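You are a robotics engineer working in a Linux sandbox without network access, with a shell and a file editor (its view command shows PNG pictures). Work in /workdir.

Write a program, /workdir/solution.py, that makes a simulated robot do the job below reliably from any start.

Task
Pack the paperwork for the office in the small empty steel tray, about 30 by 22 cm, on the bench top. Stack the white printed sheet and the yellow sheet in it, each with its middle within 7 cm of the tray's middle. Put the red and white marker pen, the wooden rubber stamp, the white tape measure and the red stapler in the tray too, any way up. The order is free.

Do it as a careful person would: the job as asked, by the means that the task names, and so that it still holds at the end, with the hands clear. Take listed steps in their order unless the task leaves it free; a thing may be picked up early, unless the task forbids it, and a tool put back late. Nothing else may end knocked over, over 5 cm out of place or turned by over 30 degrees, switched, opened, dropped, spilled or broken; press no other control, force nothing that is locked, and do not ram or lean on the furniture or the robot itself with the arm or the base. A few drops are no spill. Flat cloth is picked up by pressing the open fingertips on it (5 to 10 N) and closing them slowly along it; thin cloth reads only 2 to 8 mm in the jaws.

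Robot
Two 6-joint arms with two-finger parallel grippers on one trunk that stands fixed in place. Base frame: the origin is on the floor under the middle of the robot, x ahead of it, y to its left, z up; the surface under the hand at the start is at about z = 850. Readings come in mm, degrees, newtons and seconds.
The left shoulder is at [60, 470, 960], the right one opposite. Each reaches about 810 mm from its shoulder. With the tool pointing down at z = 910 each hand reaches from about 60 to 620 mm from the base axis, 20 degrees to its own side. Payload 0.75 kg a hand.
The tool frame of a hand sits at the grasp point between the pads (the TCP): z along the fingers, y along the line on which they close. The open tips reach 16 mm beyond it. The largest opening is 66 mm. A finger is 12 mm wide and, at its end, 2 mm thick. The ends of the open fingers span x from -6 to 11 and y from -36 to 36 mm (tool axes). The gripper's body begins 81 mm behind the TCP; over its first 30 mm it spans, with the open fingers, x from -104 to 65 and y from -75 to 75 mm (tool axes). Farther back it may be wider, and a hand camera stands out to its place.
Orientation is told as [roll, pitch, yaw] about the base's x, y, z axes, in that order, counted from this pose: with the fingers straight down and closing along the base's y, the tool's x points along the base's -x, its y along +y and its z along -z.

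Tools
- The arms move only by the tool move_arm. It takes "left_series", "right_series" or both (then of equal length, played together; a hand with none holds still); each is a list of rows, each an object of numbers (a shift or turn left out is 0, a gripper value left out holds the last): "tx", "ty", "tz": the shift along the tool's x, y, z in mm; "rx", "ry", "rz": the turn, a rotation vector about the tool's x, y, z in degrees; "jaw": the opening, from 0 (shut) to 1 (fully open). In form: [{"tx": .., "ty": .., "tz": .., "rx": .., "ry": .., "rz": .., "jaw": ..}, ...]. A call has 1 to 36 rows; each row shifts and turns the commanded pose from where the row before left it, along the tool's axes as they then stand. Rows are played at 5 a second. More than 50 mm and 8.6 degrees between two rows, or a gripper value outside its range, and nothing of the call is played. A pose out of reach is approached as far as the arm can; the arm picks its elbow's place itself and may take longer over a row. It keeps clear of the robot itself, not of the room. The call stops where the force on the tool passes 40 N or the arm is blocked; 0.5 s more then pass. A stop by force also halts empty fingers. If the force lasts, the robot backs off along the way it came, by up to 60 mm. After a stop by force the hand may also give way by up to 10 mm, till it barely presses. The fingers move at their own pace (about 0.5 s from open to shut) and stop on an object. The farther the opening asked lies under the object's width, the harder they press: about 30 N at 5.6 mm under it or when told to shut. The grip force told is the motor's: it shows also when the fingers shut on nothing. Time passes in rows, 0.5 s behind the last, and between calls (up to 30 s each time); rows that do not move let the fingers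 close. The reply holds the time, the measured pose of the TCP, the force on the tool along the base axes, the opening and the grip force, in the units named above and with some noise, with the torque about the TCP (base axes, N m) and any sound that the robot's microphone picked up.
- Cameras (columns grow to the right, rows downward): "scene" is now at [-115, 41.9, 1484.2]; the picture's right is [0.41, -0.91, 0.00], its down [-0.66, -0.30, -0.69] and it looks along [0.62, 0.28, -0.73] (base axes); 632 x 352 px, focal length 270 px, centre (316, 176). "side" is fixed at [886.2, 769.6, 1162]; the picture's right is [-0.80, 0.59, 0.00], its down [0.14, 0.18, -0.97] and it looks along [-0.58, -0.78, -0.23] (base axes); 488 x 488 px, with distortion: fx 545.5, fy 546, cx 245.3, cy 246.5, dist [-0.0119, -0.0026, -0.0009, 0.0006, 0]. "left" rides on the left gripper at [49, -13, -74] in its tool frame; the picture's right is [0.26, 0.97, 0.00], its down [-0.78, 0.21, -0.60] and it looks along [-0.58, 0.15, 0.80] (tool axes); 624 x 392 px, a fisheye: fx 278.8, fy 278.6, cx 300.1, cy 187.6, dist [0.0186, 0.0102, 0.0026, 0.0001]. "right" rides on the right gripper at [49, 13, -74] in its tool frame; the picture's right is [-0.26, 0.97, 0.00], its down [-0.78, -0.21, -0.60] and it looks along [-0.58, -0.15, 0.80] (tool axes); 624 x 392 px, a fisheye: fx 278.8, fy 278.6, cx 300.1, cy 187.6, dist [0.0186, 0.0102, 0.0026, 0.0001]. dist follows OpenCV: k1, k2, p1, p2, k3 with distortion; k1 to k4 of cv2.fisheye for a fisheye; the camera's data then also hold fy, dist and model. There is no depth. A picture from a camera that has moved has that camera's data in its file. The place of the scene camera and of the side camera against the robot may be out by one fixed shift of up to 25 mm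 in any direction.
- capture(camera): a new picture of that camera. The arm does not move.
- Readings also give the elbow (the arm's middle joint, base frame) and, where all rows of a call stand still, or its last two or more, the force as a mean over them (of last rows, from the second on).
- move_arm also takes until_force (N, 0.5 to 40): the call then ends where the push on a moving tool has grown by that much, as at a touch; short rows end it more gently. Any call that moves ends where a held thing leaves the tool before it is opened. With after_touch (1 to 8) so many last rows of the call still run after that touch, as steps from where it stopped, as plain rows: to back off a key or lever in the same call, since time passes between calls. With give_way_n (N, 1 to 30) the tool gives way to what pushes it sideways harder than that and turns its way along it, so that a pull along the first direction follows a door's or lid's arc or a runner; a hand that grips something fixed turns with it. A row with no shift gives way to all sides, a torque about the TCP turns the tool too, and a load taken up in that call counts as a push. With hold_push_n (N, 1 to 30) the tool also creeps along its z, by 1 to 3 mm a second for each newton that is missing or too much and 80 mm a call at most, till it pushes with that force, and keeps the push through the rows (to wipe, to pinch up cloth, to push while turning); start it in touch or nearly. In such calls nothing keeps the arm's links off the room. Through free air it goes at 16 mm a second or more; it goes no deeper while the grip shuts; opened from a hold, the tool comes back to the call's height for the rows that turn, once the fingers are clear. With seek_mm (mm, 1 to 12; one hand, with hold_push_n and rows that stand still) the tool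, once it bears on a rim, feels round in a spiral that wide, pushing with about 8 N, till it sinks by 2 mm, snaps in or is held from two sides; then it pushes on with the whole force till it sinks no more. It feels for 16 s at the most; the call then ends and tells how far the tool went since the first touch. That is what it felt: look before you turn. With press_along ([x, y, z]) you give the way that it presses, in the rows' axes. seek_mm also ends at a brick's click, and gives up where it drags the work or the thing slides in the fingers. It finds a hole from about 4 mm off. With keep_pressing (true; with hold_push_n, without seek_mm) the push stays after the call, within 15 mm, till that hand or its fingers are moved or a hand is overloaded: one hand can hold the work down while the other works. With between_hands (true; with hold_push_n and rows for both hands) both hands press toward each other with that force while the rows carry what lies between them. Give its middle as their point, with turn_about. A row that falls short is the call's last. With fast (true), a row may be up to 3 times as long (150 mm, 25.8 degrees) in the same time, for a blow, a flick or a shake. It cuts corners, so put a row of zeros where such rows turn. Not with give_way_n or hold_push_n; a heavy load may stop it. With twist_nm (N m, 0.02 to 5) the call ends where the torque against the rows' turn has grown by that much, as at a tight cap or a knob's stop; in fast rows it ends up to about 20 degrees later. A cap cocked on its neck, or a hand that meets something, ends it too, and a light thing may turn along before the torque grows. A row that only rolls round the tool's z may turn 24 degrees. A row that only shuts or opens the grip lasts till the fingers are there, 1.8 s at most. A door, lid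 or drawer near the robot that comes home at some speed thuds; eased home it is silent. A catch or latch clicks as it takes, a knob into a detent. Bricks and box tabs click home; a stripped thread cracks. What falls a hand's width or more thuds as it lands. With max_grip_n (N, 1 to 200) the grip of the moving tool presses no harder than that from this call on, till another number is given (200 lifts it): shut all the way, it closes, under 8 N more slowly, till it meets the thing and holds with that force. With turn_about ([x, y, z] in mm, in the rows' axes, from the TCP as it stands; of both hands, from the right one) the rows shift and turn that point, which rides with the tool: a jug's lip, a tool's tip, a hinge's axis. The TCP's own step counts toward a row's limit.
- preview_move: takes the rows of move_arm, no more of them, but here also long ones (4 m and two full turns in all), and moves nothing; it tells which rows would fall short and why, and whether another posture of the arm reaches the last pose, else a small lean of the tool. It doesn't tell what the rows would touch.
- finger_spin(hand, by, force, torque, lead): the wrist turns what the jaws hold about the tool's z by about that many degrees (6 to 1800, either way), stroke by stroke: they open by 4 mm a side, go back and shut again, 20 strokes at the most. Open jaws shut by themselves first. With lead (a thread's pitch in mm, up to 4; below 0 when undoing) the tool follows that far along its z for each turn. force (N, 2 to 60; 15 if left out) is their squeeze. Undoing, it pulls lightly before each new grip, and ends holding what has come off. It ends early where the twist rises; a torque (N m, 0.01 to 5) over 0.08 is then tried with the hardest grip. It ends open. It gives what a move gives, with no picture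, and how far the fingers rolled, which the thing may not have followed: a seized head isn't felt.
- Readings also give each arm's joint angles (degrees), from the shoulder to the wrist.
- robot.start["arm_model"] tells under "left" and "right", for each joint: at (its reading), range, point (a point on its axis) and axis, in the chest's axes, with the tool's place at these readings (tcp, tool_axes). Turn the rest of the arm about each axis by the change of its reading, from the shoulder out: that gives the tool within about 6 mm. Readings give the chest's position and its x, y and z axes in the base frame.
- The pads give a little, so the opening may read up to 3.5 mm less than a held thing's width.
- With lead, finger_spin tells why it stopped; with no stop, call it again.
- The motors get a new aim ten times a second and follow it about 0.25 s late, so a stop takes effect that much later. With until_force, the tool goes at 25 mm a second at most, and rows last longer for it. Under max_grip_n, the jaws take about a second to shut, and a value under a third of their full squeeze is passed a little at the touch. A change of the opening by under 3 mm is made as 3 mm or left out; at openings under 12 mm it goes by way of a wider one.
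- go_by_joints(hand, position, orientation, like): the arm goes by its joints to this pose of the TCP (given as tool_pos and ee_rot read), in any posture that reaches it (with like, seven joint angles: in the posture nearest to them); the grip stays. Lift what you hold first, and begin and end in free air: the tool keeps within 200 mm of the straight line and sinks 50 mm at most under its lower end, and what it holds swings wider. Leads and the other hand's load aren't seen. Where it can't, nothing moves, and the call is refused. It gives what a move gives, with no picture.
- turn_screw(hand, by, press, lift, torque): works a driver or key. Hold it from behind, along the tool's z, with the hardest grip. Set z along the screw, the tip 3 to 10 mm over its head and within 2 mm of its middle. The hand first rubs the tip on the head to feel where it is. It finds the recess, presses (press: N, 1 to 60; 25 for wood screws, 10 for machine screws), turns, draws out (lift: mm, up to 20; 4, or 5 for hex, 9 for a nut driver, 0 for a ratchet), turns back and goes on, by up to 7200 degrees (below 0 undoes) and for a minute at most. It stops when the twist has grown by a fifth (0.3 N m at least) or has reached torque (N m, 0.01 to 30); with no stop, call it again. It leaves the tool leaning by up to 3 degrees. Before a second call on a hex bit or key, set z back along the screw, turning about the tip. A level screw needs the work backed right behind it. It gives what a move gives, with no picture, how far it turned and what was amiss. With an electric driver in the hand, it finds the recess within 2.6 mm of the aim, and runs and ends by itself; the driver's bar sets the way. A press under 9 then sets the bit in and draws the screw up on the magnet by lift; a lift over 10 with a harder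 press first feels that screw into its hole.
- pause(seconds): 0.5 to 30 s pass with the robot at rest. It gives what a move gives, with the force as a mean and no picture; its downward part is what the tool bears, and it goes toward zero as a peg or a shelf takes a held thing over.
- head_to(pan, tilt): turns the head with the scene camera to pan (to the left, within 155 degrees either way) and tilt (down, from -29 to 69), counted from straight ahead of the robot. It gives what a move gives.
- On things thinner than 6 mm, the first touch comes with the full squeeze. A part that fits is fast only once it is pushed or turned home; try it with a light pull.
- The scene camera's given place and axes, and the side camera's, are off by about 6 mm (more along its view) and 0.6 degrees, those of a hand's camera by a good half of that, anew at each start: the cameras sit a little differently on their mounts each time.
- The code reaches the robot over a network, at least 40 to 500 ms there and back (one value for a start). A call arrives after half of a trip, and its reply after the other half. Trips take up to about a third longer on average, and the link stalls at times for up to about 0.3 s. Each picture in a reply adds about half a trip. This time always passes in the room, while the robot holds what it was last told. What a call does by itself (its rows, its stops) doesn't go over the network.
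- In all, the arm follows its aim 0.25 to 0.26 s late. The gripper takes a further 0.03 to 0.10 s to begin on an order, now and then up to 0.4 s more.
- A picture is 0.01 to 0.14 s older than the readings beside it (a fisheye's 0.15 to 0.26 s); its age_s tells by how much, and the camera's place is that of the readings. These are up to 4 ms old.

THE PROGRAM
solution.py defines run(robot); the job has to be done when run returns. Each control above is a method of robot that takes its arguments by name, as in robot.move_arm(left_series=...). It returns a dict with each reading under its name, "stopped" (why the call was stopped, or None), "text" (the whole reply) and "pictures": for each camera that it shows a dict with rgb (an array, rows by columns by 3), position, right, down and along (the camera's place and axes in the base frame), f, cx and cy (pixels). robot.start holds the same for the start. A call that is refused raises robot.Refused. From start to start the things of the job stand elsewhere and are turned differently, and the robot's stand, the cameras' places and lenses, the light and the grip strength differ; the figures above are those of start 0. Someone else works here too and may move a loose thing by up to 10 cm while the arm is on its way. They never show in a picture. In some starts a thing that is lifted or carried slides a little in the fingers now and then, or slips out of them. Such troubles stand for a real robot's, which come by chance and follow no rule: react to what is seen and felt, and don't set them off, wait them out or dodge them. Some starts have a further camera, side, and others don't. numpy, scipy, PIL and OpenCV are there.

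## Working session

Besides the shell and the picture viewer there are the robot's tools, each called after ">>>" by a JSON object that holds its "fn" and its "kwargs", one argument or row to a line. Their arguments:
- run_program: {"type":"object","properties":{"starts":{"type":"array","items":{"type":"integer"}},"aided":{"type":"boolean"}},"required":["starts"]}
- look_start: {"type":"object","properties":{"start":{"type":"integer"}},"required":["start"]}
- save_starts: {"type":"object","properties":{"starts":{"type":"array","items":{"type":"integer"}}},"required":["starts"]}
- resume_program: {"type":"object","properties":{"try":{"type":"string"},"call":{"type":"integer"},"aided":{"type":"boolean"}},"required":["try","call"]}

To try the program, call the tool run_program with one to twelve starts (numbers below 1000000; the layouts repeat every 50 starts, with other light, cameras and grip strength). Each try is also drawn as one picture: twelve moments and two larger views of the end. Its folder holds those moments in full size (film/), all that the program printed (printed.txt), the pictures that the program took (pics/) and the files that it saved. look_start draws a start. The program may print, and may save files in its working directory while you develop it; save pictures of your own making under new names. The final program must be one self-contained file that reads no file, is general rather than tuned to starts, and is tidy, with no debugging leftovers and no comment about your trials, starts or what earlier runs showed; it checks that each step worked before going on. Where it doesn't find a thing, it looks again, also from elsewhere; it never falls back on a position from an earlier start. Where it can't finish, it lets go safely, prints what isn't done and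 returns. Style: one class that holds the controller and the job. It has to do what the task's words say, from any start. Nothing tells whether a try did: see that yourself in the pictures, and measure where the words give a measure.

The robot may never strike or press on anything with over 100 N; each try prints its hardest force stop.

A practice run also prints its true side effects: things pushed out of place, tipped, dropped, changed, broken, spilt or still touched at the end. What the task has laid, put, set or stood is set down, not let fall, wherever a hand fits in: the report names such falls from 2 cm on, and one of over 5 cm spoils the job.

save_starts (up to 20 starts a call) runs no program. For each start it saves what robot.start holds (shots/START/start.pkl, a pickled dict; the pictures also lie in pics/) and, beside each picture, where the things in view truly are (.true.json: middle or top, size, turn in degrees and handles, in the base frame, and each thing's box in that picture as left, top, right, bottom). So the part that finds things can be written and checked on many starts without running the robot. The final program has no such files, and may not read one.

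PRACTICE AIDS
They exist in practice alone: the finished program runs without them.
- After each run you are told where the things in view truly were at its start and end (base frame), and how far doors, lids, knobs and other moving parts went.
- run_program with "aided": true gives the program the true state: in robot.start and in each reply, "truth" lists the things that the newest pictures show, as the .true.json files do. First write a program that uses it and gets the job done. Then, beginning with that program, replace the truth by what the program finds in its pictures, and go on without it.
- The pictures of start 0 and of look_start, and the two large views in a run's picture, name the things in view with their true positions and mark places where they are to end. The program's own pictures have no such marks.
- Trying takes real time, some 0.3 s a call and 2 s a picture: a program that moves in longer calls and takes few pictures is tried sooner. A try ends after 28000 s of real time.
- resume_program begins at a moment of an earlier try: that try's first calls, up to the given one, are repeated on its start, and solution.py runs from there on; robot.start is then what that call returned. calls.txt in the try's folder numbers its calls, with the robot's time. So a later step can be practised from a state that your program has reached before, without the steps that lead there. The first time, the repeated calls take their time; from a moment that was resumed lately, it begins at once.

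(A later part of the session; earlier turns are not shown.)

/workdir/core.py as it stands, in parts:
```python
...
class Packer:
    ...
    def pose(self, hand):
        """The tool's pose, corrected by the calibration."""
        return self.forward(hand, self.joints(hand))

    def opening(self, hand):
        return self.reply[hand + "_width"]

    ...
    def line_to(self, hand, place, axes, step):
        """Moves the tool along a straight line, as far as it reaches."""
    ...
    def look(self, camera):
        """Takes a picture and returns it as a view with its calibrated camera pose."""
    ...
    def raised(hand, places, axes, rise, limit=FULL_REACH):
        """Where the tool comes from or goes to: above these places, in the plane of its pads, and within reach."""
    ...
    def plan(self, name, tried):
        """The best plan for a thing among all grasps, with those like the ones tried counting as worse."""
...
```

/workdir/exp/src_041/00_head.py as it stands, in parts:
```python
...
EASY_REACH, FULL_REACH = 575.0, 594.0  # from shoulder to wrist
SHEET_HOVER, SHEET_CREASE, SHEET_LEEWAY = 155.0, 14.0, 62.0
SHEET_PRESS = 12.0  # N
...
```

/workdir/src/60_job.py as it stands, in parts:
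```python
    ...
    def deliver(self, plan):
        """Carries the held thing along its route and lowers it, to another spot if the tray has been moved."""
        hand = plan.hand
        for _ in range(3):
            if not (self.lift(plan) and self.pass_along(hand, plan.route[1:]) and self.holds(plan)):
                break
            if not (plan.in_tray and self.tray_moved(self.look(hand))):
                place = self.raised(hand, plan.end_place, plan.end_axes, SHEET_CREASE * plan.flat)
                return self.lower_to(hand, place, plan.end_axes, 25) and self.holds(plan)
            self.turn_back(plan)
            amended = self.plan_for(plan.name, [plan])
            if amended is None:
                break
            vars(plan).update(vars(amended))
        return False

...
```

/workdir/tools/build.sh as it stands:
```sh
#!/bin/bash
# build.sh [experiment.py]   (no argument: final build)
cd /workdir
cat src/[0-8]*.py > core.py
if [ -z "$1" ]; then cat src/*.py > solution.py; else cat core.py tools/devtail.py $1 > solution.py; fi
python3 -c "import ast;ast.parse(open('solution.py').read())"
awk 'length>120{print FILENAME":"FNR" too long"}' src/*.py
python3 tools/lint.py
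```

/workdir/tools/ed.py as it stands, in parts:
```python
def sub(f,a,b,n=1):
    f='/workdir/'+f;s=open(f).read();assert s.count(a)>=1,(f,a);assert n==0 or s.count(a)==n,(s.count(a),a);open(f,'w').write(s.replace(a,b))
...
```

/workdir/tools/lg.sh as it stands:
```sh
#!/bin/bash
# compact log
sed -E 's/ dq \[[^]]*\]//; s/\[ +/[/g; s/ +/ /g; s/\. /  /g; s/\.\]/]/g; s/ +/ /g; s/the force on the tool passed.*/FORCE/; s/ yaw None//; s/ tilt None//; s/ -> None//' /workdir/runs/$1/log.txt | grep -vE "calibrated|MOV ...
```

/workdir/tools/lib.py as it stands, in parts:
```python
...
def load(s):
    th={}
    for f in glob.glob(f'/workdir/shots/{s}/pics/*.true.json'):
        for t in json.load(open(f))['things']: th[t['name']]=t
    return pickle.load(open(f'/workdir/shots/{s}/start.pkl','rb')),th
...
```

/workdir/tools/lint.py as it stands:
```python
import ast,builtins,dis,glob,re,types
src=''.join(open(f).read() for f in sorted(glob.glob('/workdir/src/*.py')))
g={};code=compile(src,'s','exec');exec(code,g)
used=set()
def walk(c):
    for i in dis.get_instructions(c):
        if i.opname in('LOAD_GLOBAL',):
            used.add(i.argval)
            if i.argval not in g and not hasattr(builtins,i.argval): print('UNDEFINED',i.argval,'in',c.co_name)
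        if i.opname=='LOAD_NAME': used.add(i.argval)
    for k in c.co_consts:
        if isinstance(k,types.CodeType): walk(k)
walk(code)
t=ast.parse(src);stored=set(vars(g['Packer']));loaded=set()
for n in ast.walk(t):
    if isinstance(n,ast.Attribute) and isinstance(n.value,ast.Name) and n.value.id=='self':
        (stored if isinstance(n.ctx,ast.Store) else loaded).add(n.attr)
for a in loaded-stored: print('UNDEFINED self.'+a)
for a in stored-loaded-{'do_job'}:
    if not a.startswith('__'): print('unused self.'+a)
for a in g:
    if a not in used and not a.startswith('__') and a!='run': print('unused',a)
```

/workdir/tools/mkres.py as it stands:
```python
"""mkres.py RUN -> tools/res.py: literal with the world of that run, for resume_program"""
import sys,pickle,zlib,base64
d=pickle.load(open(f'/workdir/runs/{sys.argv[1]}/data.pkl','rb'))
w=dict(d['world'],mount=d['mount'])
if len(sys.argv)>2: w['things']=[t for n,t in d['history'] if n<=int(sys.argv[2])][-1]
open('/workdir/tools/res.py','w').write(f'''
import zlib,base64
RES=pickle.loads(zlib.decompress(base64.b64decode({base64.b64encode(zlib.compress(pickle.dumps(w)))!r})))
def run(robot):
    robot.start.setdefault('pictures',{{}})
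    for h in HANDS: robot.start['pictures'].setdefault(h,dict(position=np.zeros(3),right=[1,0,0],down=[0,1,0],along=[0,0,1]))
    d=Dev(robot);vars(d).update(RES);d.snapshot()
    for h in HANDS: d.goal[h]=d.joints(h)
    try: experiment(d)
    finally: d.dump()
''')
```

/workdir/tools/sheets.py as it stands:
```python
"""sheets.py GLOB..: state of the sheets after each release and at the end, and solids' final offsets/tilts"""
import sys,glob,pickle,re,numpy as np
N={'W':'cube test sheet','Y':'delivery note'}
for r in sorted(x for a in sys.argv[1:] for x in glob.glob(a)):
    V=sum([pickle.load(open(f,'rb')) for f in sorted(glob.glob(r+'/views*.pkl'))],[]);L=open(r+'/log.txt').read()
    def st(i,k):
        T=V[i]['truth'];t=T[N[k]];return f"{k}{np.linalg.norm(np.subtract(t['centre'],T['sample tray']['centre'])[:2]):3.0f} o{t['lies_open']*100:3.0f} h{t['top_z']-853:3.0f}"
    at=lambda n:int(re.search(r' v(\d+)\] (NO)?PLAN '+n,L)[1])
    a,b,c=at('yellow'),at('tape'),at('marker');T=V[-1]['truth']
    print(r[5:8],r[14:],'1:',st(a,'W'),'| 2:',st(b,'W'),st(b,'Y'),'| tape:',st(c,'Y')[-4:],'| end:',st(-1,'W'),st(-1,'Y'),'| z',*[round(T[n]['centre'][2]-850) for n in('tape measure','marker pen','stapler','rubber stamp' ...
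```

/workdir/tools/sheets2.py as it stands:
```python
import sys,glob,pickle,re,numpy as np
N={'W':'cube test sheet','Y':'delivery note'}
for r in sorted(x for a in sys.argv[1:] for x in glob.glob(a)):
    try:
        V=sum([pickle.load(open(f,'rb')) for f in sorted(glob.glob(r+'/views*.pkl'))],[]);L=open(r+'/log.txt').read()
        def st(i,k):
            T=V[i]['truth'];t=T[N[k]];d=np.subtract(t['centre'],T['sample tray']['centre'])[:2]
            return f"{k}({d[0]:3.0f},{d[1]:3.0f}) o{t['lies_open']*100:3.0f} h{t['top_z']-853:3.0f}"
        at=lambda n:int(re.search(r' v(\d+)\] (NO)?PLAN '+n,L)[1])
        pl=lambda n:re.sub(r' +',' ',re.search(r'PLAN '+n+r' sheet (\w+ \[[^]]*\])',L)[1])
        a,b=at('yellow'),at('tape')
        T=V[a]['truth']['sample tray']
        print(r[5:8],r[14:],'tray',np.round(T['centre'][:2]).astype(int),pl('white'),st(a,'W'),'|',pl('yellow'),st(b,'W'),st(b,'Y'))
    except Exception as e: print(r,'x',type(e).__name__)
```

```bash
cd /workdir; python3 tools/sheets.py 'runs/043*' ; python3 tools/sheets2.py 'runs/043*'; tools/lg.sh 043_start117 150 | tail -n +10 | head -60
```

```text
043 106 1: W 11 o 92 h 42 | 2: W 10 o 94 h 30 Y  4 o 89 h 41 | tape: h 38 | end: W 10 o 94 h 26 Y  6 o 89 h 33 | z 38 13 21 43
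043 113 1: W 12 o 89 h 28 | 2: W 21 o 91 h 23 Y  8 o 90 h 40 | tape: h 39 | end: W 26 o 97 h 24 Y 12 o 91 h 41 | z 38 12 25 43
043 114 1: W  3 o 89 h 31 | 2: W  4 o 93 h 18 Y  3 o 91 h 27 | tape: h 26 | end: W  4 o 93 h 17 Y  3 o 91 h 26 | z 38 13 21 43
043 115 1: W 15 o 93 h 24 | 2: W 25 o 92 h 20 Y  6 o 91 h 36 | tape: h 34 | end: W 37 o 96 h 14 Y 17 o 94 h 17 | z 38 12 23 43
043 117 1: W 15 o 90 h 26 | 2: W 17 o 93 h 23 Y  5 o 89 h 38 | tape: h 39 | end: W 52 o 96 h 16 Y 45 o 94 h 28 | z 38 12 20 44
043 118 1: W  5 o 86 h 42 | 2: W  8 o 92 h 27 Y  4 o 91 h 40 | tape: h 39 | end: W  6 o 95 h 21 Y  4 o 93 h 30 | z 38 13 25 43
043 106 tray [390 150] left [35 0 0] W(  4, 10) o 92 h 42 | left [0 0 0] W(  4,  9) o 94 h 30 Y(  1,  4) o 89 h 41
043 113 tray [390  50] right [-15 0 0] W(-12, -2) o 89 h 28 | left [0 0 0] W(-21, -4) o 91 h 23 Y( -7,  3) o 90 h 40
043 114 tray [390 200] left [10 0 0] W( -1, -3) o 89 h 31 | left [0 0 0] W( -2, -4) o 93 h 18 Y( -2, -2) o 91 h 27
043 115 tray [390 100] right [25 0 0] W(-12, -9) o 93 h 24 | left [0 0 0] W(-23,-11) o 92 h 20 Y( -6,  0) o 91 h 36
043 117 tray [344  51] right [-5 0 0] W( -4,-14) o 90 h 26 | left [0 0 0] W( -9,-14) o 93 h 23 Y( -5,  0) o 89 h 38
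043 118 tray [390 150] left [35 0 0] W( -1,  5) o 86 h 42 | left [0 0 0] W( -4,  7) o 92 h 27 Y( -3,  3) o 91 h 40
[63 119s v28] PLAN white sheet right [-5 0 0] 0.06 True [338 40] 97 2s
[67 157s v29] confirm white sheet True [361 -193] yaw 85 att 0 score 0.86 | truth d [1 -3] z 850.0 open 1.0 top 851.0 shift [0 0] [0 0]
[69 163s v29] down True right at [364.2 -193 868 ] err [1.1 0.1 0.4] [0.2 -0.5 -0.4] F [1.4, 2.7, 6.3] w 36.0 0.1
 >> call 71 MOVED cube test sheet [360.0, -190.0, 850.0] -> [360.0, -191.0, 865.0]
[72 170s v29] held True right at [364.5 -193.9 869.6] err [1.6 -0.5 2.2] [0 -0.4 -0 ] F [-3.3, -1.9, -6.7] w 1.4 30.8
[73 174s v29] lifted True right at [364.2 -195.6 1022 ] err [0 0 0] [0 0 0] F [0.8, -1.3, -8.6] w 1.4 31.1
[77 186s v30] down True right at [336.4 39.5 874.8] err [-1.9 -2.2 -9.8] [-1.1 0.4 0 ] F [17.5, 32.1, 1.3] w 1.4 31.6
[83 196s v31] tint print 0.63 0.0
[83 196s v31] spot white sheet True [350 41] yaw 34 att 0 score 0.00 | truth d [10 4] z 858.0 open 0.9 top 879.0
[83 196s v31] PLAN yellow sheet left [0 0 0] 0.0 True [346 48] -91 2s
[90 214s v32] confirm yellow sheet True [363 288] yaw 97 att 0 score 0.86 | truth d [3 -2] z 850.0 open 1.0 top 851.0 shift [0 0] [0 0]
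[92 220s v32] down True left at [365 287.8 868.3] err [-0.4 -0.5 1.3] [-0 -0.1 -0.1] F [2.3, -1.8, 6.0] w 36.0 0.0
[95 227s v32] held True left at [367.2 286.9 869.5] err [1.9 -1.5 2.8] [-0.3 -0.4 -0.2] F [-2.0, 0.7, -9.9] w 1.7 18.9
[96 231s v32] lifted True left at [364.2 289 1024.5] err [0 0 0] [0 0 0] F [0.4, 0.2, -8.8] w 1.7 18.4
[100 243s v33] down True left at [345.5 44.2 884.4] err [-0.8 -1.3 0.4] [-0.1 -0.1 -0 ] F [1.6, -3.6, 5.6] w 1.7 19.2
 >> call 101 MOVED cube test sheet [342.0, 36.0, 857.0] -> [334.0, 35.0, 858.0]
[106 252s v34] tint print 0.58 1.0
[106 252s v34] spot yellow sheet True [349 29] yaw 22 att 0 score 0.00 | truth d [10 -22] z 864.0 open 0.89 top 891.0
[106 252s v34] PLAN tape measure left [0 0 0] 0.0 True [415 79] -28 4s
[110 264s v35] confirm tape measure True [520 241] yaw 180 att 0 score 0.74 | truth d [2 -2] z 883.0 yaw 180.0 tilt 1 shift [-1.5 0 ] [-2 0]
[112 269s v35] down True left at [523.3 241.1 898.2] err [0.3 0.4 0.2] [-0.1 -0.1 0.2] F [4.3, -2.3, 6.1] w 66.0 0.1
[115 274s v36] held True left at [522.6 240.8 895.7] err [-0.4 0.1 -2.3] [0 -0 -0.1] F [5.9, -2.8, 6.5] w 31.6 29.9
[116 277s v36] lifted True left at [523.5 241 978.9] err [0 0 0] [0 0 0] F [-5.0, 2.4, -11.3] w 31.6 30.4
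[120 287s v37] down True left at [415.8 76.3 901.2] err [-1.1 -1.2 0.2] [0 0.1 -0 ] F [5.8, -4.7, 5.9] w 31.6 30.5
[124 292s v38] confirm tape measure True [415 79] yaw 152 att 0 score 0.74 | truth d [3 -2] z 888.0 yaw 152.0 tilt 1 shift [0 0] [0 0]
[124 292s v38] PLAN marker right [0 0 0] 0.0 True [261 59] 63 2s
[129 308s v39] confirm marker True [517 -427] yaw 224 att 0 score 0.78 | truth d [1 -5] z 859.0 yaw -135.0 tilt 0 shift [0 0] [0 0]
[131 313s v39] down True right at [513.9 -427.5 868.1] err [-1.3 1.3 -0.9] [0.2 0.3 0.1] F [0.6, 0.7, 4.7] w 46.9 0.1
[134 316s v40] held True right at [513.9 -427.5 866.3] err [-1.3 1.3 -2.7] [0.2 0.2 0 ] F [2.4, 0.9, 5.1] w 15.6 30.4
[135 320s v40] lifted True right at [515.8 -428.5 952.5] err [0 0 0] [0 0 0] F [-0.8, -0.5, -9.5] w 15.6 31.3
 >> call 139 MOVED cube test sheet [335.0, 37.0, 857.0] -> [322.0, 31.0, 856.0]
 >> call 139 MOVED delivery note [339.0, 51.0, 864.0] -> [325.0, 46.0, 860.0]
 >> call 139 MOVED tape measure [412.0, 81.0, 888.0] -> [405.0, 78.0, 888.0] yaw 152.0 -> 153.0 tilt 1
[139 334s v41] down True right at [262.9 56.7 872.9] err [0.6 0.6 0.9] [0.3 -0.2 -0.2] F [8.8, 21.2, 12.4] w 15.6 30.8
 >> call 140 MOVED cube test sheet [322.0, 31.0, 856.0] -> [301.0, 22.0, 858.0]
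 >> call 140 MOVED delivery note [325.0, 46.0, 860.0] -> [303.0, 37.0, 862.0]
 >> call 140 MOVED tape measure [405.0, 78.0, 888.0] -> [378.0, 70.0, 888.0] yaw 153.0 -> 155.0 tilt 1
[143 339s v42] confirm marker True [255 57] yaw 289 att 0 score 0.64 | truth d [0 -4] z 863.0 yaw -72.0 tilt 54 shift [-6 -1.5] [-6 -2]
[143 339s v42] PLAN stapler right [40 0 0] 1.78 True [390 8] -355 2s
[148 355s v43] confirm stapler True [672 -173] yaw 358 att 0 score 0.80 | truth d [2 -5] z 866.0 yaw -2.0 tilt 0 shift [0 0] [-2 0]
[150 360s v43] down True right at [670.5 -173 891.8] err [-1.4 0 -0.8] [0.3 0.4 -0.1] F [30.2, 17.2, -1.1] w 62.9 0.0
[153 363s v44] held True right at [670.6 -172.1 892.9] err [-1.3 0.9 0.3] [0.2 0.1 0.1] F [29.3, 18.3, 0.6] w 35.0 29.8
[154 367s v44] lifted True right at [653.7 -184.6 976 ] err [0 0 0] [0 0 0] F [4.2, 2.7, -9.9] w 35.0 30.8
[158 377s v45] down True right at [389.1 9.3 897.9] err [-0.5 1.5 2.3] [0.2 0 0.4] F [0.5, 4.1, 5.0] w 35.0 30.2
[162 384s v46] confirm stapler True [391 9] yaw 2 att 0 score 0.79 | truth d [3 -4] z 870.0 yaw 3.0 tilt 0 shift [1.5 1.5] [2 2]
[162 384s v46] PLAN stamp right [5 0 0] 0.03 True [236 -13] 132 4s
[166 398s v47] confirm stamp True [329 -367] yaw 152 att 0 score 0.84 | truth d [2 -3] z 889.0 yaw 151.0 tilt 0 shift [3 0] [2 0]
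[168 403s v47] down True right at [332.3 -367.2 914.2] err [0.4 -0 -0.5] [-0 -0 -0.1] F [1.5, 1.1, 7.7] w 60.9 0.0
[171 406s v48] held True right at [332.3 -367.2 913.3] err [0.4 -0 -1.5] [-0 -0 -0.4] F [0.4, 0.0, 6.2] w 28.9 30.4
[172 410s v48] lifted True right at [329.6 -367.3 1003.9] err [0 0 0] [0 0 0] F [1.3, -0.7, -9.3] w 28.9 30.5
[177 425s v49] down True right at [234.2 -11.6 918.8] err [-0.2 -1.2 1 ] [-0.1 -0.2 -0.3] F [0.9, 1.5, 5.8] w 28.6 28.9
[181 430s v50] confirm stamp True [233 -17] yaw 287 att 0 score 0.82 | truth d [-1 -2] z 894.0 yaw -74.0 tilt 0 shift [-3 -4.5] [-2 -4]
```

```bash
cd /workdir && tools/lg.sh 043_start115 150 | grep -A32 "PLAN tape" | head -40
```

```text
[106 221s v34] PLAN tape measure left [-40 8 10] 4.84 True [456 115] 0 2s
[110 229s v35] confirm tape measure False [682 184] yaw 294 att 0 score 0.35 | truth d [-3 8] z 883.0 yaw -75.0 tilt 1 shift [3 4.5] [-6 -54]
[116 243s v38] spot tape measure True [679 180] yaw 286 att 0 score 0.46 | truth d [-6 5] z 883.0 yaw -75.0 tilt 1
[116 243s v38] PLAN tape measure left [-35 16 0] 4.76 True [456 143] -1 2s
[120 259s v39] confirm tape measure True [685 174] yaw 286 att 0 score 0.40 | truth d [0 -1] z 883.0 yaw -75.0 tilt 1 shift [6 -6] [6 -6]
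[122 263s v39] down True left at [684.4 175.8 899 ] err [0.9 1.4 0.6] [-0.3 0.1 0.1] F [-29.7, 12.2, -0.2] w 66.0 0.0
[124 266s v39] held True left at [686.3 173.5 899.9] err [2.8 -0.9 1.6] [-1.1 -0.4 0.6] F [-2.7, 0.7, 2.4] w 32.6 23.7
 !! call 125 move_arm {'stopped': 'stopped in row 6 (left hand): FORCE
 !! call 126 move_arm {'stopped': 'stopped in row 3 (left hand): FORCE
[128 274s v39] hauled left at [662.4 175.9 901 ] err [4.2 3.5 2.6] [-0.5 -0.9 0.6] F [34.7, -12.7, -2.7] w 31.7 20.9
[129 276s v39] lifted True left at [633.5 165.5 980.4] err [0 0 0] [0 0 0] F [0.6, 0.6, -12.8] w 31.7 21.5
[133 284s v40] down True left at [454 143 902.6] err [-0.3 -0.8 1.3] [-0.2 0.1 -0.1] F [1.7, -0.9, 5.2] w 31.7 21.3
 >> call 134 MOVED cube test sheet [367.0, 89.0, 856.0] -> [358.0, 90.0, 856.0]
 >> call 134 MOVED delivery note [384.0, 101.0, 864.0] -> [375.0, 101.0, 864.0]
[137 289s v41] confirm tape measure True [460 142] yaw 279 att 0 score 0.62 | truth d [1 -4] z 888.0 yaw -78.0 tilt 0 shift [4.5 -1.5] [4 -2]
[137 289s v41] PLAN marker right [-15 0 0] 0.25 True [302 87] 40 3s
 >> call 139 MOVED marker pen [561.0, -312.0, 859.0] -> [505.0, -313.0, 859.0] yaw 66.0 -> 73.0 tilt 21
[142 302s v42] confirm marker False [553 -302] yaw 60 att 0 score -0.02 | truth d [49 10] z 859.0 yaw 73.0 tilt 18 shift [-6 4.5] [-60 0]
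[148 315s v45] spot marker True [502 -308] yaw 72 att 0 score 0.77 | truth d [-2 5] z 859.0 yaw 73.0 tilt 18
[148 315s v45] PLAN marker right [15 0 0] 3.69 True [288 114] 213 3s
[152 328s v46] confirm marker True [502 -310] yaw 72 att 0 score 0.80 | truth d [-2 4] z 859.0 yaw 73.0 tilt 18 shift [0 -1.5] [0 -2]
[154 332s v46] down True right at [514.8 -271.3 869 ] err [1.1 1.3 -0.3] [0.3 -0.3 0.1] F [2.6, 1.9, 4.9] w 46.6 0.1
[157 340s v47] held True right at [514.7 -272 867.2] err [0.9 0.6 -2 ] [0.2 -0.1 -0.1] F [-7.6, -4.8, 2.0] w 19.1 22.5
[158 343s v47] lifted True right at [515.7 -270.5 984.6] err [0 0 0] [0 0 0] F [-6.0, -4.2, -7.4] w 19.1 22.0
[162 356s v48] down True right at [297.8 77.9 872.9] err [-0.4 0.8 0.7] [0 0.1 0.2] F [1.2, 3.9, 6.0] w 19.1 22.3
[166 360s v49] confirm marker True [286 114] yaw 289 att 0 score 0.59 | truth d [-3 -1] z 863.0 yaw -72.0 tilt 16 shift [-1.5 0 ] [0 2]
[166 360s v49] PLAN stapler right [-25 0 0] 0.69 True [372 87] 32 3s
[170 371s v50] confirm stapler True [587 -128] yaw 42 att 0 score 0.83 | truth d [0 6] z 866.0 yaw 42.0 tilt 0 shift [0 0] [0 0]
[172 374s v50] down True right at [590.3 -122.4 902.1] err [-0.5 2.1 6.2] [-0 -0.2 0.5] F [6.1, 2.5, -0.7] w 65.5 0.1
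[175 377s v51] held True right at [591.4 -122 900.4] err [0.5 2.5 4.4] [0.2 -0.8 0.6] F [20.2, 11.9, 2.3] w 35.0 23.4
[176 380s v51] lifted True right at [572.1 -131.8 997.8] err [0 0 0] [0 0 0] F [1.3, 1.2, -10.9] w 35.0 23.6
 >> call 180 MOVED marker pen [285.0, 114.0, 863.0] -> [274.0, 113.0, 863.0] yaw -72.0 -> -73.0 tilt 64
[180 389s v52] down True right at [372 95.2 905.1] err [-1.3 3.3 6.1] [1.1 -0.1 -0.2] F [7.7, 10.4, 10.4] w 35.0 23.7
[184 394s v53] confirm stapler True [374 88] yaw 77 att 0 score 0.78 | truth d [2 6] z 873.0 yaw 75.0 tilt 4 shift [1.5 1.5] [0 2]
[184 394s v53] PLAN stamp right [-30 0 0] 1.0 True [484 46] 25 4s
[190 408s v54] confirm stamp True [446 -294] yaw 162 att 0 score 0.84 | truth d [-2 3] z 889.0 yaw 156.0 tilt 0 shift [-1.5 0 ] [-2 0]
```

```bash
cd /workdir && cat > tools/drag.py <<'E'
import sys,glob,pickle,re,numpy as np
rows=[]
for r in sorted(x for a in sys.argv[1:] for x in glob.glob(a)):
    try:
        V=sum([pickle.load(open(f,'rb')) for f in sorted(glob.glob(r+'/views*.pkl'))],[]);L=open(r+'/log.txt').read()
    except Exception as e: continue
    if not V: continue
    P=list(re.finditer(r' v(\d+)\] PLAN (\w+)[a-z ]* (left|right) (\[[^]]*\])',L))
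    for i,m in enumerate(P):
        if m[2] in('white','yellow'): continue
        seg=L[m.end():P[i+1].start() if i+1<len(P) else None]
        h=re.search(r'held True \w+ at (\[[^]]*\]) err (\[[^]]*\])',seg);d=re.findall(r'down \w+ \w+ at (\[[^]]*\]) err (\[[^]]*\]).*dq (\[[^]]*\]) F (\[[^]]*\])',seg)
        if not h or len(d)<2: continue
        f=lambda s:np.array(s.strip('[]').replace(',',' ').split(),float)
        a=int(m[1]);b=int(P[i+1][1]) if i+1<len(P) else len(V)-1
        if b>=len(V): continue
        A,B=V[a]['truth'],V[b]['truth']
        s=[np.subtract(B[k]['centre'],A[k]['centre'])[:2] for k in('cube test sheet','delivery note')]
        at=f(d[1][0])[:2]-A['delivery note']['centre'][:2]
        rows.append((m[2],max(np.linalg.norm(s,axis=1)),f"{r[5:8]} {r[14:]:>3} {m[2]:7} {m[3][0]} {re.sub(' +',' ',m[4]):12} at {at.round()} dz {f(d[1][1])[2]-f(h[2])[2]:4.1f} e {f(d[1][1])[2]:4.1f} F {f(d[1][3]).round()} W {s[0]} Y {s[1]}"))
for k in('tape','marker','stapler','stamp'):
    R=sorted([x for x in rows if x[0]==k],key=lambda x:-x[1]);v=np.array([x[1] for x in R])
    print(k,len(R),'>5:',(v>5).sum(),'>10:',(v>10).sum(),'>20:',(v>20).sum())
    for x in R[:12 if k=='marker' else 5]: print('  ',x[2])
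    if k=='marker':
        print('  ...')
        for x in R[-14:]: print('  ',x[2])
E
python3 tools/drag.py 'runs/03[0-8]*' 'runs/04[013]*'
```

```text
tape 53 >5: 17 >10: 3 >20: 2
   037 110 tape    l [15 0 0]     at [72. 24.] dz  0.5 e  1.9 F [-10.   6.   1.] W [-3.  1.] Y [35. 11.]
   035  82 tape    l [0 0 0]      at [74. 30.] dz  2.0 e  0.4 F [ 4. -2.  6.] W [4. 1.] Y [23.  3.]
   040 101 tape    l [0 0 0]      at [46. 39.] dz  6.3 e  4.5 F [ 6. -4. 11.] W [-9. -6.] Y [-8. -3.]
   038 130 tape    l [-60 -16 -20] at [69. 20.] dz  2.4 e  5.7 F [-17.  19.   4.] W [-5. -7.] Y [-6. -7.]
   043 115 tape    l [-35 16 0]   at [70. 43.] dz -0.3 e  1.3 F [ 2. -1.  5.] W [-9.  1.] Y [-9.  1.]
marker 56 >5: 4 >10: 3 >20: 2
   043 117 marker  r [0 0 0]      at [-76.   6.] dz  3.6 e  0.9 F [ 9. 21. 12.] W [-35. -14.] Y [-36. -14.]
   041 106 marker  r [25 0 0]     at [-76. -17.] dz  3.2 e  3.1 F [14. 27. 11.] W [-22. -13.] Y [-24. -12.]
   038  80 marker  r [35 0 0]     at [-97. -18.] dz  1.1 e -0.8 F [13. 21. 10.] W [ 11. -10.] Y [ 13. -11.]
   035  82 marker  r [40 0 0]     at [-105.  -20.] dz -0.4 e -2.2 F [0. 0. 6.] W [ 1. -1.] Y [7. 0.]
   041 111 marker  r [-10 0 0]    at [-56. -25.] dz  2.3 e  1.1 F [-3. -5.  4.] W [ 2. -3.] Y [ 3. -1.]
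   038 130 marker  r [35 0 0]     at [-79. -14.] dz  2.5 e  0.2 F [ 7. 10.  7.] W [0. 0.] Y [3. 1.]
   038 127 marker  r [-20 0 0]    at [-99. -16.] dz  0.8 e  0.1 F [6. 9. 9.] W [ 1. -1.] Y [2. 2.]
   034  77 marker  r [-20 0 0]    at [-90. -16.] dz  5.4 e  3.6 F [4. 5. 7.] W [2. 0.] Y [-2. -1.]
   036  84 marker  r [-20 0 0]    at [-66. -22.] dz  1.2 e -0.1 F [ 4. 12.  6.] W [ 1. -2.] Y [1. 0.]
   036  85 marker  r [30 0 0]     at [-80. -12.] dz  3.7 e  0.2 F [ 0. -0.  5.] W [1. 0.] Y [ 2. -1.]
   037 110 marker  r [-25 0 0]    at [-114.  -67.] dz  3.4 e  2.3 F [4. 9. 7.] W [0. 0.] Y [2. 1.]
   034  76 marker  r [30 0 0]     at [-88. -16.] dz -0.5 e -0.2 F [2. 4. 6.] W [0. 0.] Y [-2.  0.]
  ...
   035  78 marker  r [-10 0 0]    at [-101.  -22.] dz -0.9 e -0.0 F [2. 6. 6.] W [0. 0.] Y [0. 0.]
   035  79 marker  r [-20 0 0]    at [-102.    9.] dz  3.0 e  2.7 F [2. 6. 9.] W [0. 0.] Y [0. 0.]
   035  80 marker  r [35 0 0]     at [-109.  -25.] dz  2.8 e -1.6 F [-2. -2.  4.] W [0. 0.] Y [0. 0.]
   036  80 marker  r [35 0 0]     at [-98. -12.] dz  2.7 e  9.0 F [12. 16. 13.] W [0. 0.] Y [0. 0.]
   036  82 marker  r [40 0 0]     at [-87. -16.] dz -0.2 e -1.1 F [-1. -2.  4.] W [0. 0.] Y [0. 0.]
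   036  86 marker  r [35 0 0]     at [-97. -32.] dz  1.7 e -0.7 F [3. 3. 5.] W [0. 0.] Y [0. 0.]
   037  82 marker  r [40 0 0]     at [-95. -19.] dz -0.2 e  1.3 F [4. 7. 5.] W [0. 0.] Y [0. 0.]
   038 116 marker  r [30 0 0]     at [-86. -26.] dz  3.5 e  0.9 F [2. 4. 6.] W [0. 0.] Y [0. 0.]
   040 101 marker  r [30 0 0]     at [-117.  -30.] dz  4.1 e  2.2 F [2. 3. 5.] W [0. 0.] Y [0. 0.]
   040 102 marker  r [40 0 0]     at [-98. -28.] dz  4.4 e  2.1 F [ -9. -16.   4.] W [0. 0.] Y [0. 0.]
   040 103 marker  r [30 0 0]     at [-77. -17.] dz  0.8 e -0.4 F [2. 4. 5.] W [0. 0.] Y [0. 0.]
   041 112 marker  r [-5 0 0]     at [ -97. -190.] dz  0.5 e -0.0 F [5. 8. 8.] W [0. 0.] Y [0. 0.]
   041 112 marker  l [0 0 0]      at [-112.   10.] dz  2.2 e  1.6 F [ 3. -2.  7.] W [0. 0.] Y [0. 0.]
   043 114 marker  r [-30 0 0]    at [-98. -38.] dz  5.0 e  5.4 F [ 8. 19. 13.] W [0. 0.] Y [0. 0.]
stapler 55 >5: 17 >10: 2 >20: 1
   037 110 stapler r [-45 0 0]    at [-49. -58.] dz  1.3 e  6.0 F [ -8. -13.   5.] W [-1.  3.] Y [-31.  -8.]
   040 104 stapler r [ 0 -16 0]   at [ 13. -35.] dz  6.6 e  9.8 F [ -8. -14.   3.] W [-4. 12.] Y [ 1. 10.]
   038 126 stapler r [-45 0 0]    at [-7. 12.] dz  6.2 e 10.5 F [6. 7. 7.] W [-7.  5.] Y [-3.  3.]
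   035  80 stapler r [-60 0 10]   at [-40. -46.] dz  5.7 e 13.2 F [ -9. -24.   8.] W [3. 8.] Y [0. 4.]
   036  80 stapler r [-55 8 10]   at [-19.  10.] dz  1.2 e  3.2 F [-2. -8.  5.] W [-3.  0.] Y [-8.  2.]
stamp 58 >5: 0 >10: 0 >20: 0
   036  87 stamp   r [-30 0 0]    at [-21.  28.] dz  2.5 e  1.9 F [ 9. 23. 10.] W [0. 1.] Y [1. 1.]
   038  80 stamp   r [-35 0 0]    at [-64. -20.] dz  4.7 e  4.2 F [19. 29.  0.] W [-1. -1.] Y [-1. -1.]
   041 107 stamp   r [-45 0 0]    at [111. -50.] dz  2.0 e  1.6 F [4. 7. 7.] W [-1. -1.] Y [0. 0.]
   033  62 stamp   l [-15 0 0]    at [ 75. -67.] dz  0.4 e  1.0 F [ 18. -16.  11.] W [0. 1.] Y [0. 0.]
   033  68 stamp   r [-45 0 0]    at [ 92. -59.] dz  1.7 e  0.3 F [2. 2. 4.] W [0. 0.] Y [1. 0.]
```

```bash
cd /workdir && cat > exp/x8.py <<'E'
def experiment(d):
    h='right'
    def show(tag):
        F=d.reply[h+'_contact_force'];d.look('scene');T=d.truth;c=np.array(T['sample tray']['centre'][:2])
        print(tag,d.reply['t'],d.pose(h)[0].round(1),'F',F,'w',d.opening(h),*[f"{k[0]} {(T[k]['centre'][:2]-c)} z{T[k]['centre'][2]-853:.0f}" for k in ('cube test sheet','delivery note','tape measure','marker pen') if k in T])
    show('before')
    place,axes=d.pose(h);d.lead[h][:]=0
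    for z in (884,880,877,875,873,871):
        d.line_to(h,np.r_[place[:2],z],axes,7);show('low')
    d.reply=d.robot.pause(seconds=1.0);show('paused')
    d.look(h)
E
python3 tools/mkres.py 043_start117 138; tools/build.sh "tools/res.py exp/x8.py"; sed -n 136,141p runs/043_start117/calls.txt | cut -c1-150
```

```text
136 328.0 s move_arm
137 328.6 s capture
138 331.6 s move_arm
139 333.6 s move_arm
140 335.6 s move_arm
141 338.0 s move_arm
```

>>> {"fn": "resume_program", "kwargs": {
  "try": "043_start117",
  "call": 138,
  "aided": true
}}

```text
start 117: the program ran to its end; ended at 350 s after 16 calls; force stops 0; side effects: marker is still touched; delivery note is still touched; picture: runs/044_start117/film.png
truly, at the start (base frame, mm): cube test sheet middle [360.0, -190.0, 850.0], its own corners [[443.0, -92.0, 850.0], [295.0, -79.0, 850.0], [277.0, -288.0, 850.0], [425.0, -301.0, 850.0]], 100% lying open; sample tray middle [344.0, 51.0, 872.0], turned -178.0 degrees; delivery note middle [360.0, 290.0, 850.0], its own corners [[421.0, 403.0, 850.0], [274.0, 385.0, 850.0], [299.0, 177.0, 850.0], [446.0, 195.0, 850.0]], 100% lying open; marker pen middle [516.0, -422.0, 859.0], turned -135.0 degrees; rubber stamp middle [327.0, -364.0, 889.0], turned 151.0 degrees; stapler middle [670.0, -168.0, 866.0], turned -2.0 degrees; tape measure middle [518.0, 243.0, 883.0], turned 180.0 degrees; stapler arm middle [671.0, -168.0, 891.0], turned to -0.0 degrees (shut 0.0, open 9.0); rebound hammer plunger middle [650.0, 167.0, 875.0], slid to -0.0 (shut 0.0, open 60.0); mould oil pot middle [680.0, 30.0, 872.0], turned -90.0 degrees
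truly, at the end (base frame, mm): cube test sheet middle [346.0, 39.0, 863.0], its own corners [[251.0, 98.0, 854.0], [276.0, -47.0, 854.0], [437.0, -26.0, 854.0], [421.0, 122.0, 854.0]], 82% lying open; sample tray middle [344.0, 51.0, 872.0], turned -178.0 degrees; delivery note middle [350.0, 54.0, 872.0], its own corners [[439.0, -10.0, 854.0], [419.0, 136.0, 855.0], [256.0, 114.0, 855.0], [287.0, -31.0, 855.0]], 78% lying open; marker pen middle [258.0, 61.0, 863.0], turned -72.0 degrees; rubber stamp middle [327.0, -364.0, 889.0], turned 151.0 degrees; stapler middle [670.0, -168.0, 866.0], turned -2.0 degrees; tape measure middle [413.0, 81.0, 888.0], turned 152.0 degrees; duster middle [365.0, 715.0, 863.0], its own corners [[427.0, 787.0, 852.0], [437.0, 712.0, 856.0], [282.0, 673.0, 851.0], [316.0, 768.0, 851.0]], 36% lying open; rebound hammer plunger middle [650.0, 167.0, 875.0], slid to -0.0 (shut 0.0, open 60.0); rebound hammer middle [650.0, 320.0, 877.0], turned -90.0 degrees; mould oil pot middle [680.0, 30.0, 872.0], turned -90.0 degrees
truly, parts that move: stapler arm turns from 0 (shut) to 9 (open) degrees: -0 at the start, -0 to -0 on the way, -0 at the end; rebound hammer plunger slides from 0 (shut) to 60 (open) mm: -0 at the start, -0 to -0 on the way, -0 at the end; ultrasonic pulse tester sliding probe slides from 0 (shut) to 46 (open) mm: 0 at the start, 0 to 0 on the way, 0 at the end; ultrasonic pulse tester pulse button slides from 0 (shut) to 4 (open) mm: -0 at the start, -0 to -0 on the way, -0 at the end; ultrasonic pulse tester power switch turns from 0 (shut) to 60 (open) degrees: 0 at the start, 0 to 0 on the way, 0 at the end; cube height gauge jaw slides from 0 (shut) to 80 (open) mm: 0.3 at the start, 0.3 to 0.3 on the way, 0.3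 at the end; tag printer lid turns from 0 (shut) to 85 (open) degrees: -0 at the start, -0 to -0 on the way, -0 at the end
before 331.6 [262.1  56.6 891.4] F [2.0, 5.1, 6.7] w 15.6 c [ -9. -14.] z4 d [-5.  0.] z11 t [68. 30.] z35 m [-85.  10.] z28
low 334.1 [261.   54.7 873.2] F [3.6, 8.0, 6.9] w 15.6 c [ -9. -14.] z3 d [-5.  0.] z9 t [68. 30.] z35 m [-86.   8.] z10
low 336.4 [261.   55.5 872.5] F [8.4, 21.1, 16.8] w 15.6 c [  2. -12.] z10 d [6. 3.] z19 t [69. 30.] z35 m [-86.   9.] z10
low 338.7 [261.   55.6 872.8] F [-0.9, -3.2, 10.3] w 15.6 c [  2. -12.] z10 d [6. 3.] z19 t [69. 30.] z35 m [-86.   9.] z10
low 341.1 [260.6  55.5 871.8] F [-0.6, 1.4, 12.3] w 15.6 c [  2. -12.] z10 d [6. 3.] z19 t [69. 30.] z35 m [-86.   9.] z10
low 343.4 [260.6  55.5 871.8] F [-1.6, -2.7, 13.9] w 15.6 c [  2. -12.] z10 d [6. 3.] z19 t [69. 30.] z35 m [-86.   9.] z10
low 345.9 [260.7  55.9 871.8] F [3.1, 8.7, 18.5] w 15.6 c [  2. -12.] z10 d [6. 3.] z19 t [69. 30.] z35 m [-86.   9.] z10
paused 348.6 [260.9  56.2 871.8] F [3.9, 8.8, 17.5] w 15.6 c [  2. -12.] z10 d [6. 3.] z19 t [69. 30.] z35 m [-86.  10.] z10
```

```bash
cd /workdir && python3 - <<'E'
import sys;sys.path.insert(0,'tools')
from ed import *
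sub('src/60_job.py','''                place = self.raised(hand, plan.end_place, plan.end_axes, SHEET_CREASE * plan.flat)
''','''                rise = SHEET_CREASE if plan.flat else PAPER_DEPTH * plan.in_tray  # pressed paper slips away
                place = self.raised(hand, plan.end_place, plan.end_axes, rise)
''')
sub('src/00_head.py','SHEET_HOVER, SHEET_CREASE, SHEET_LEEWAY = 155.0, 14.0, 62.0','SHEET_HOVER, SHEET_CREASE, SHEET_LEEWAY, PAPER_DEPTH = 155.0, 14.0, 62.0, 4.0')
E
tools/build.sh tools/job.py
```

```text
(no output)
```

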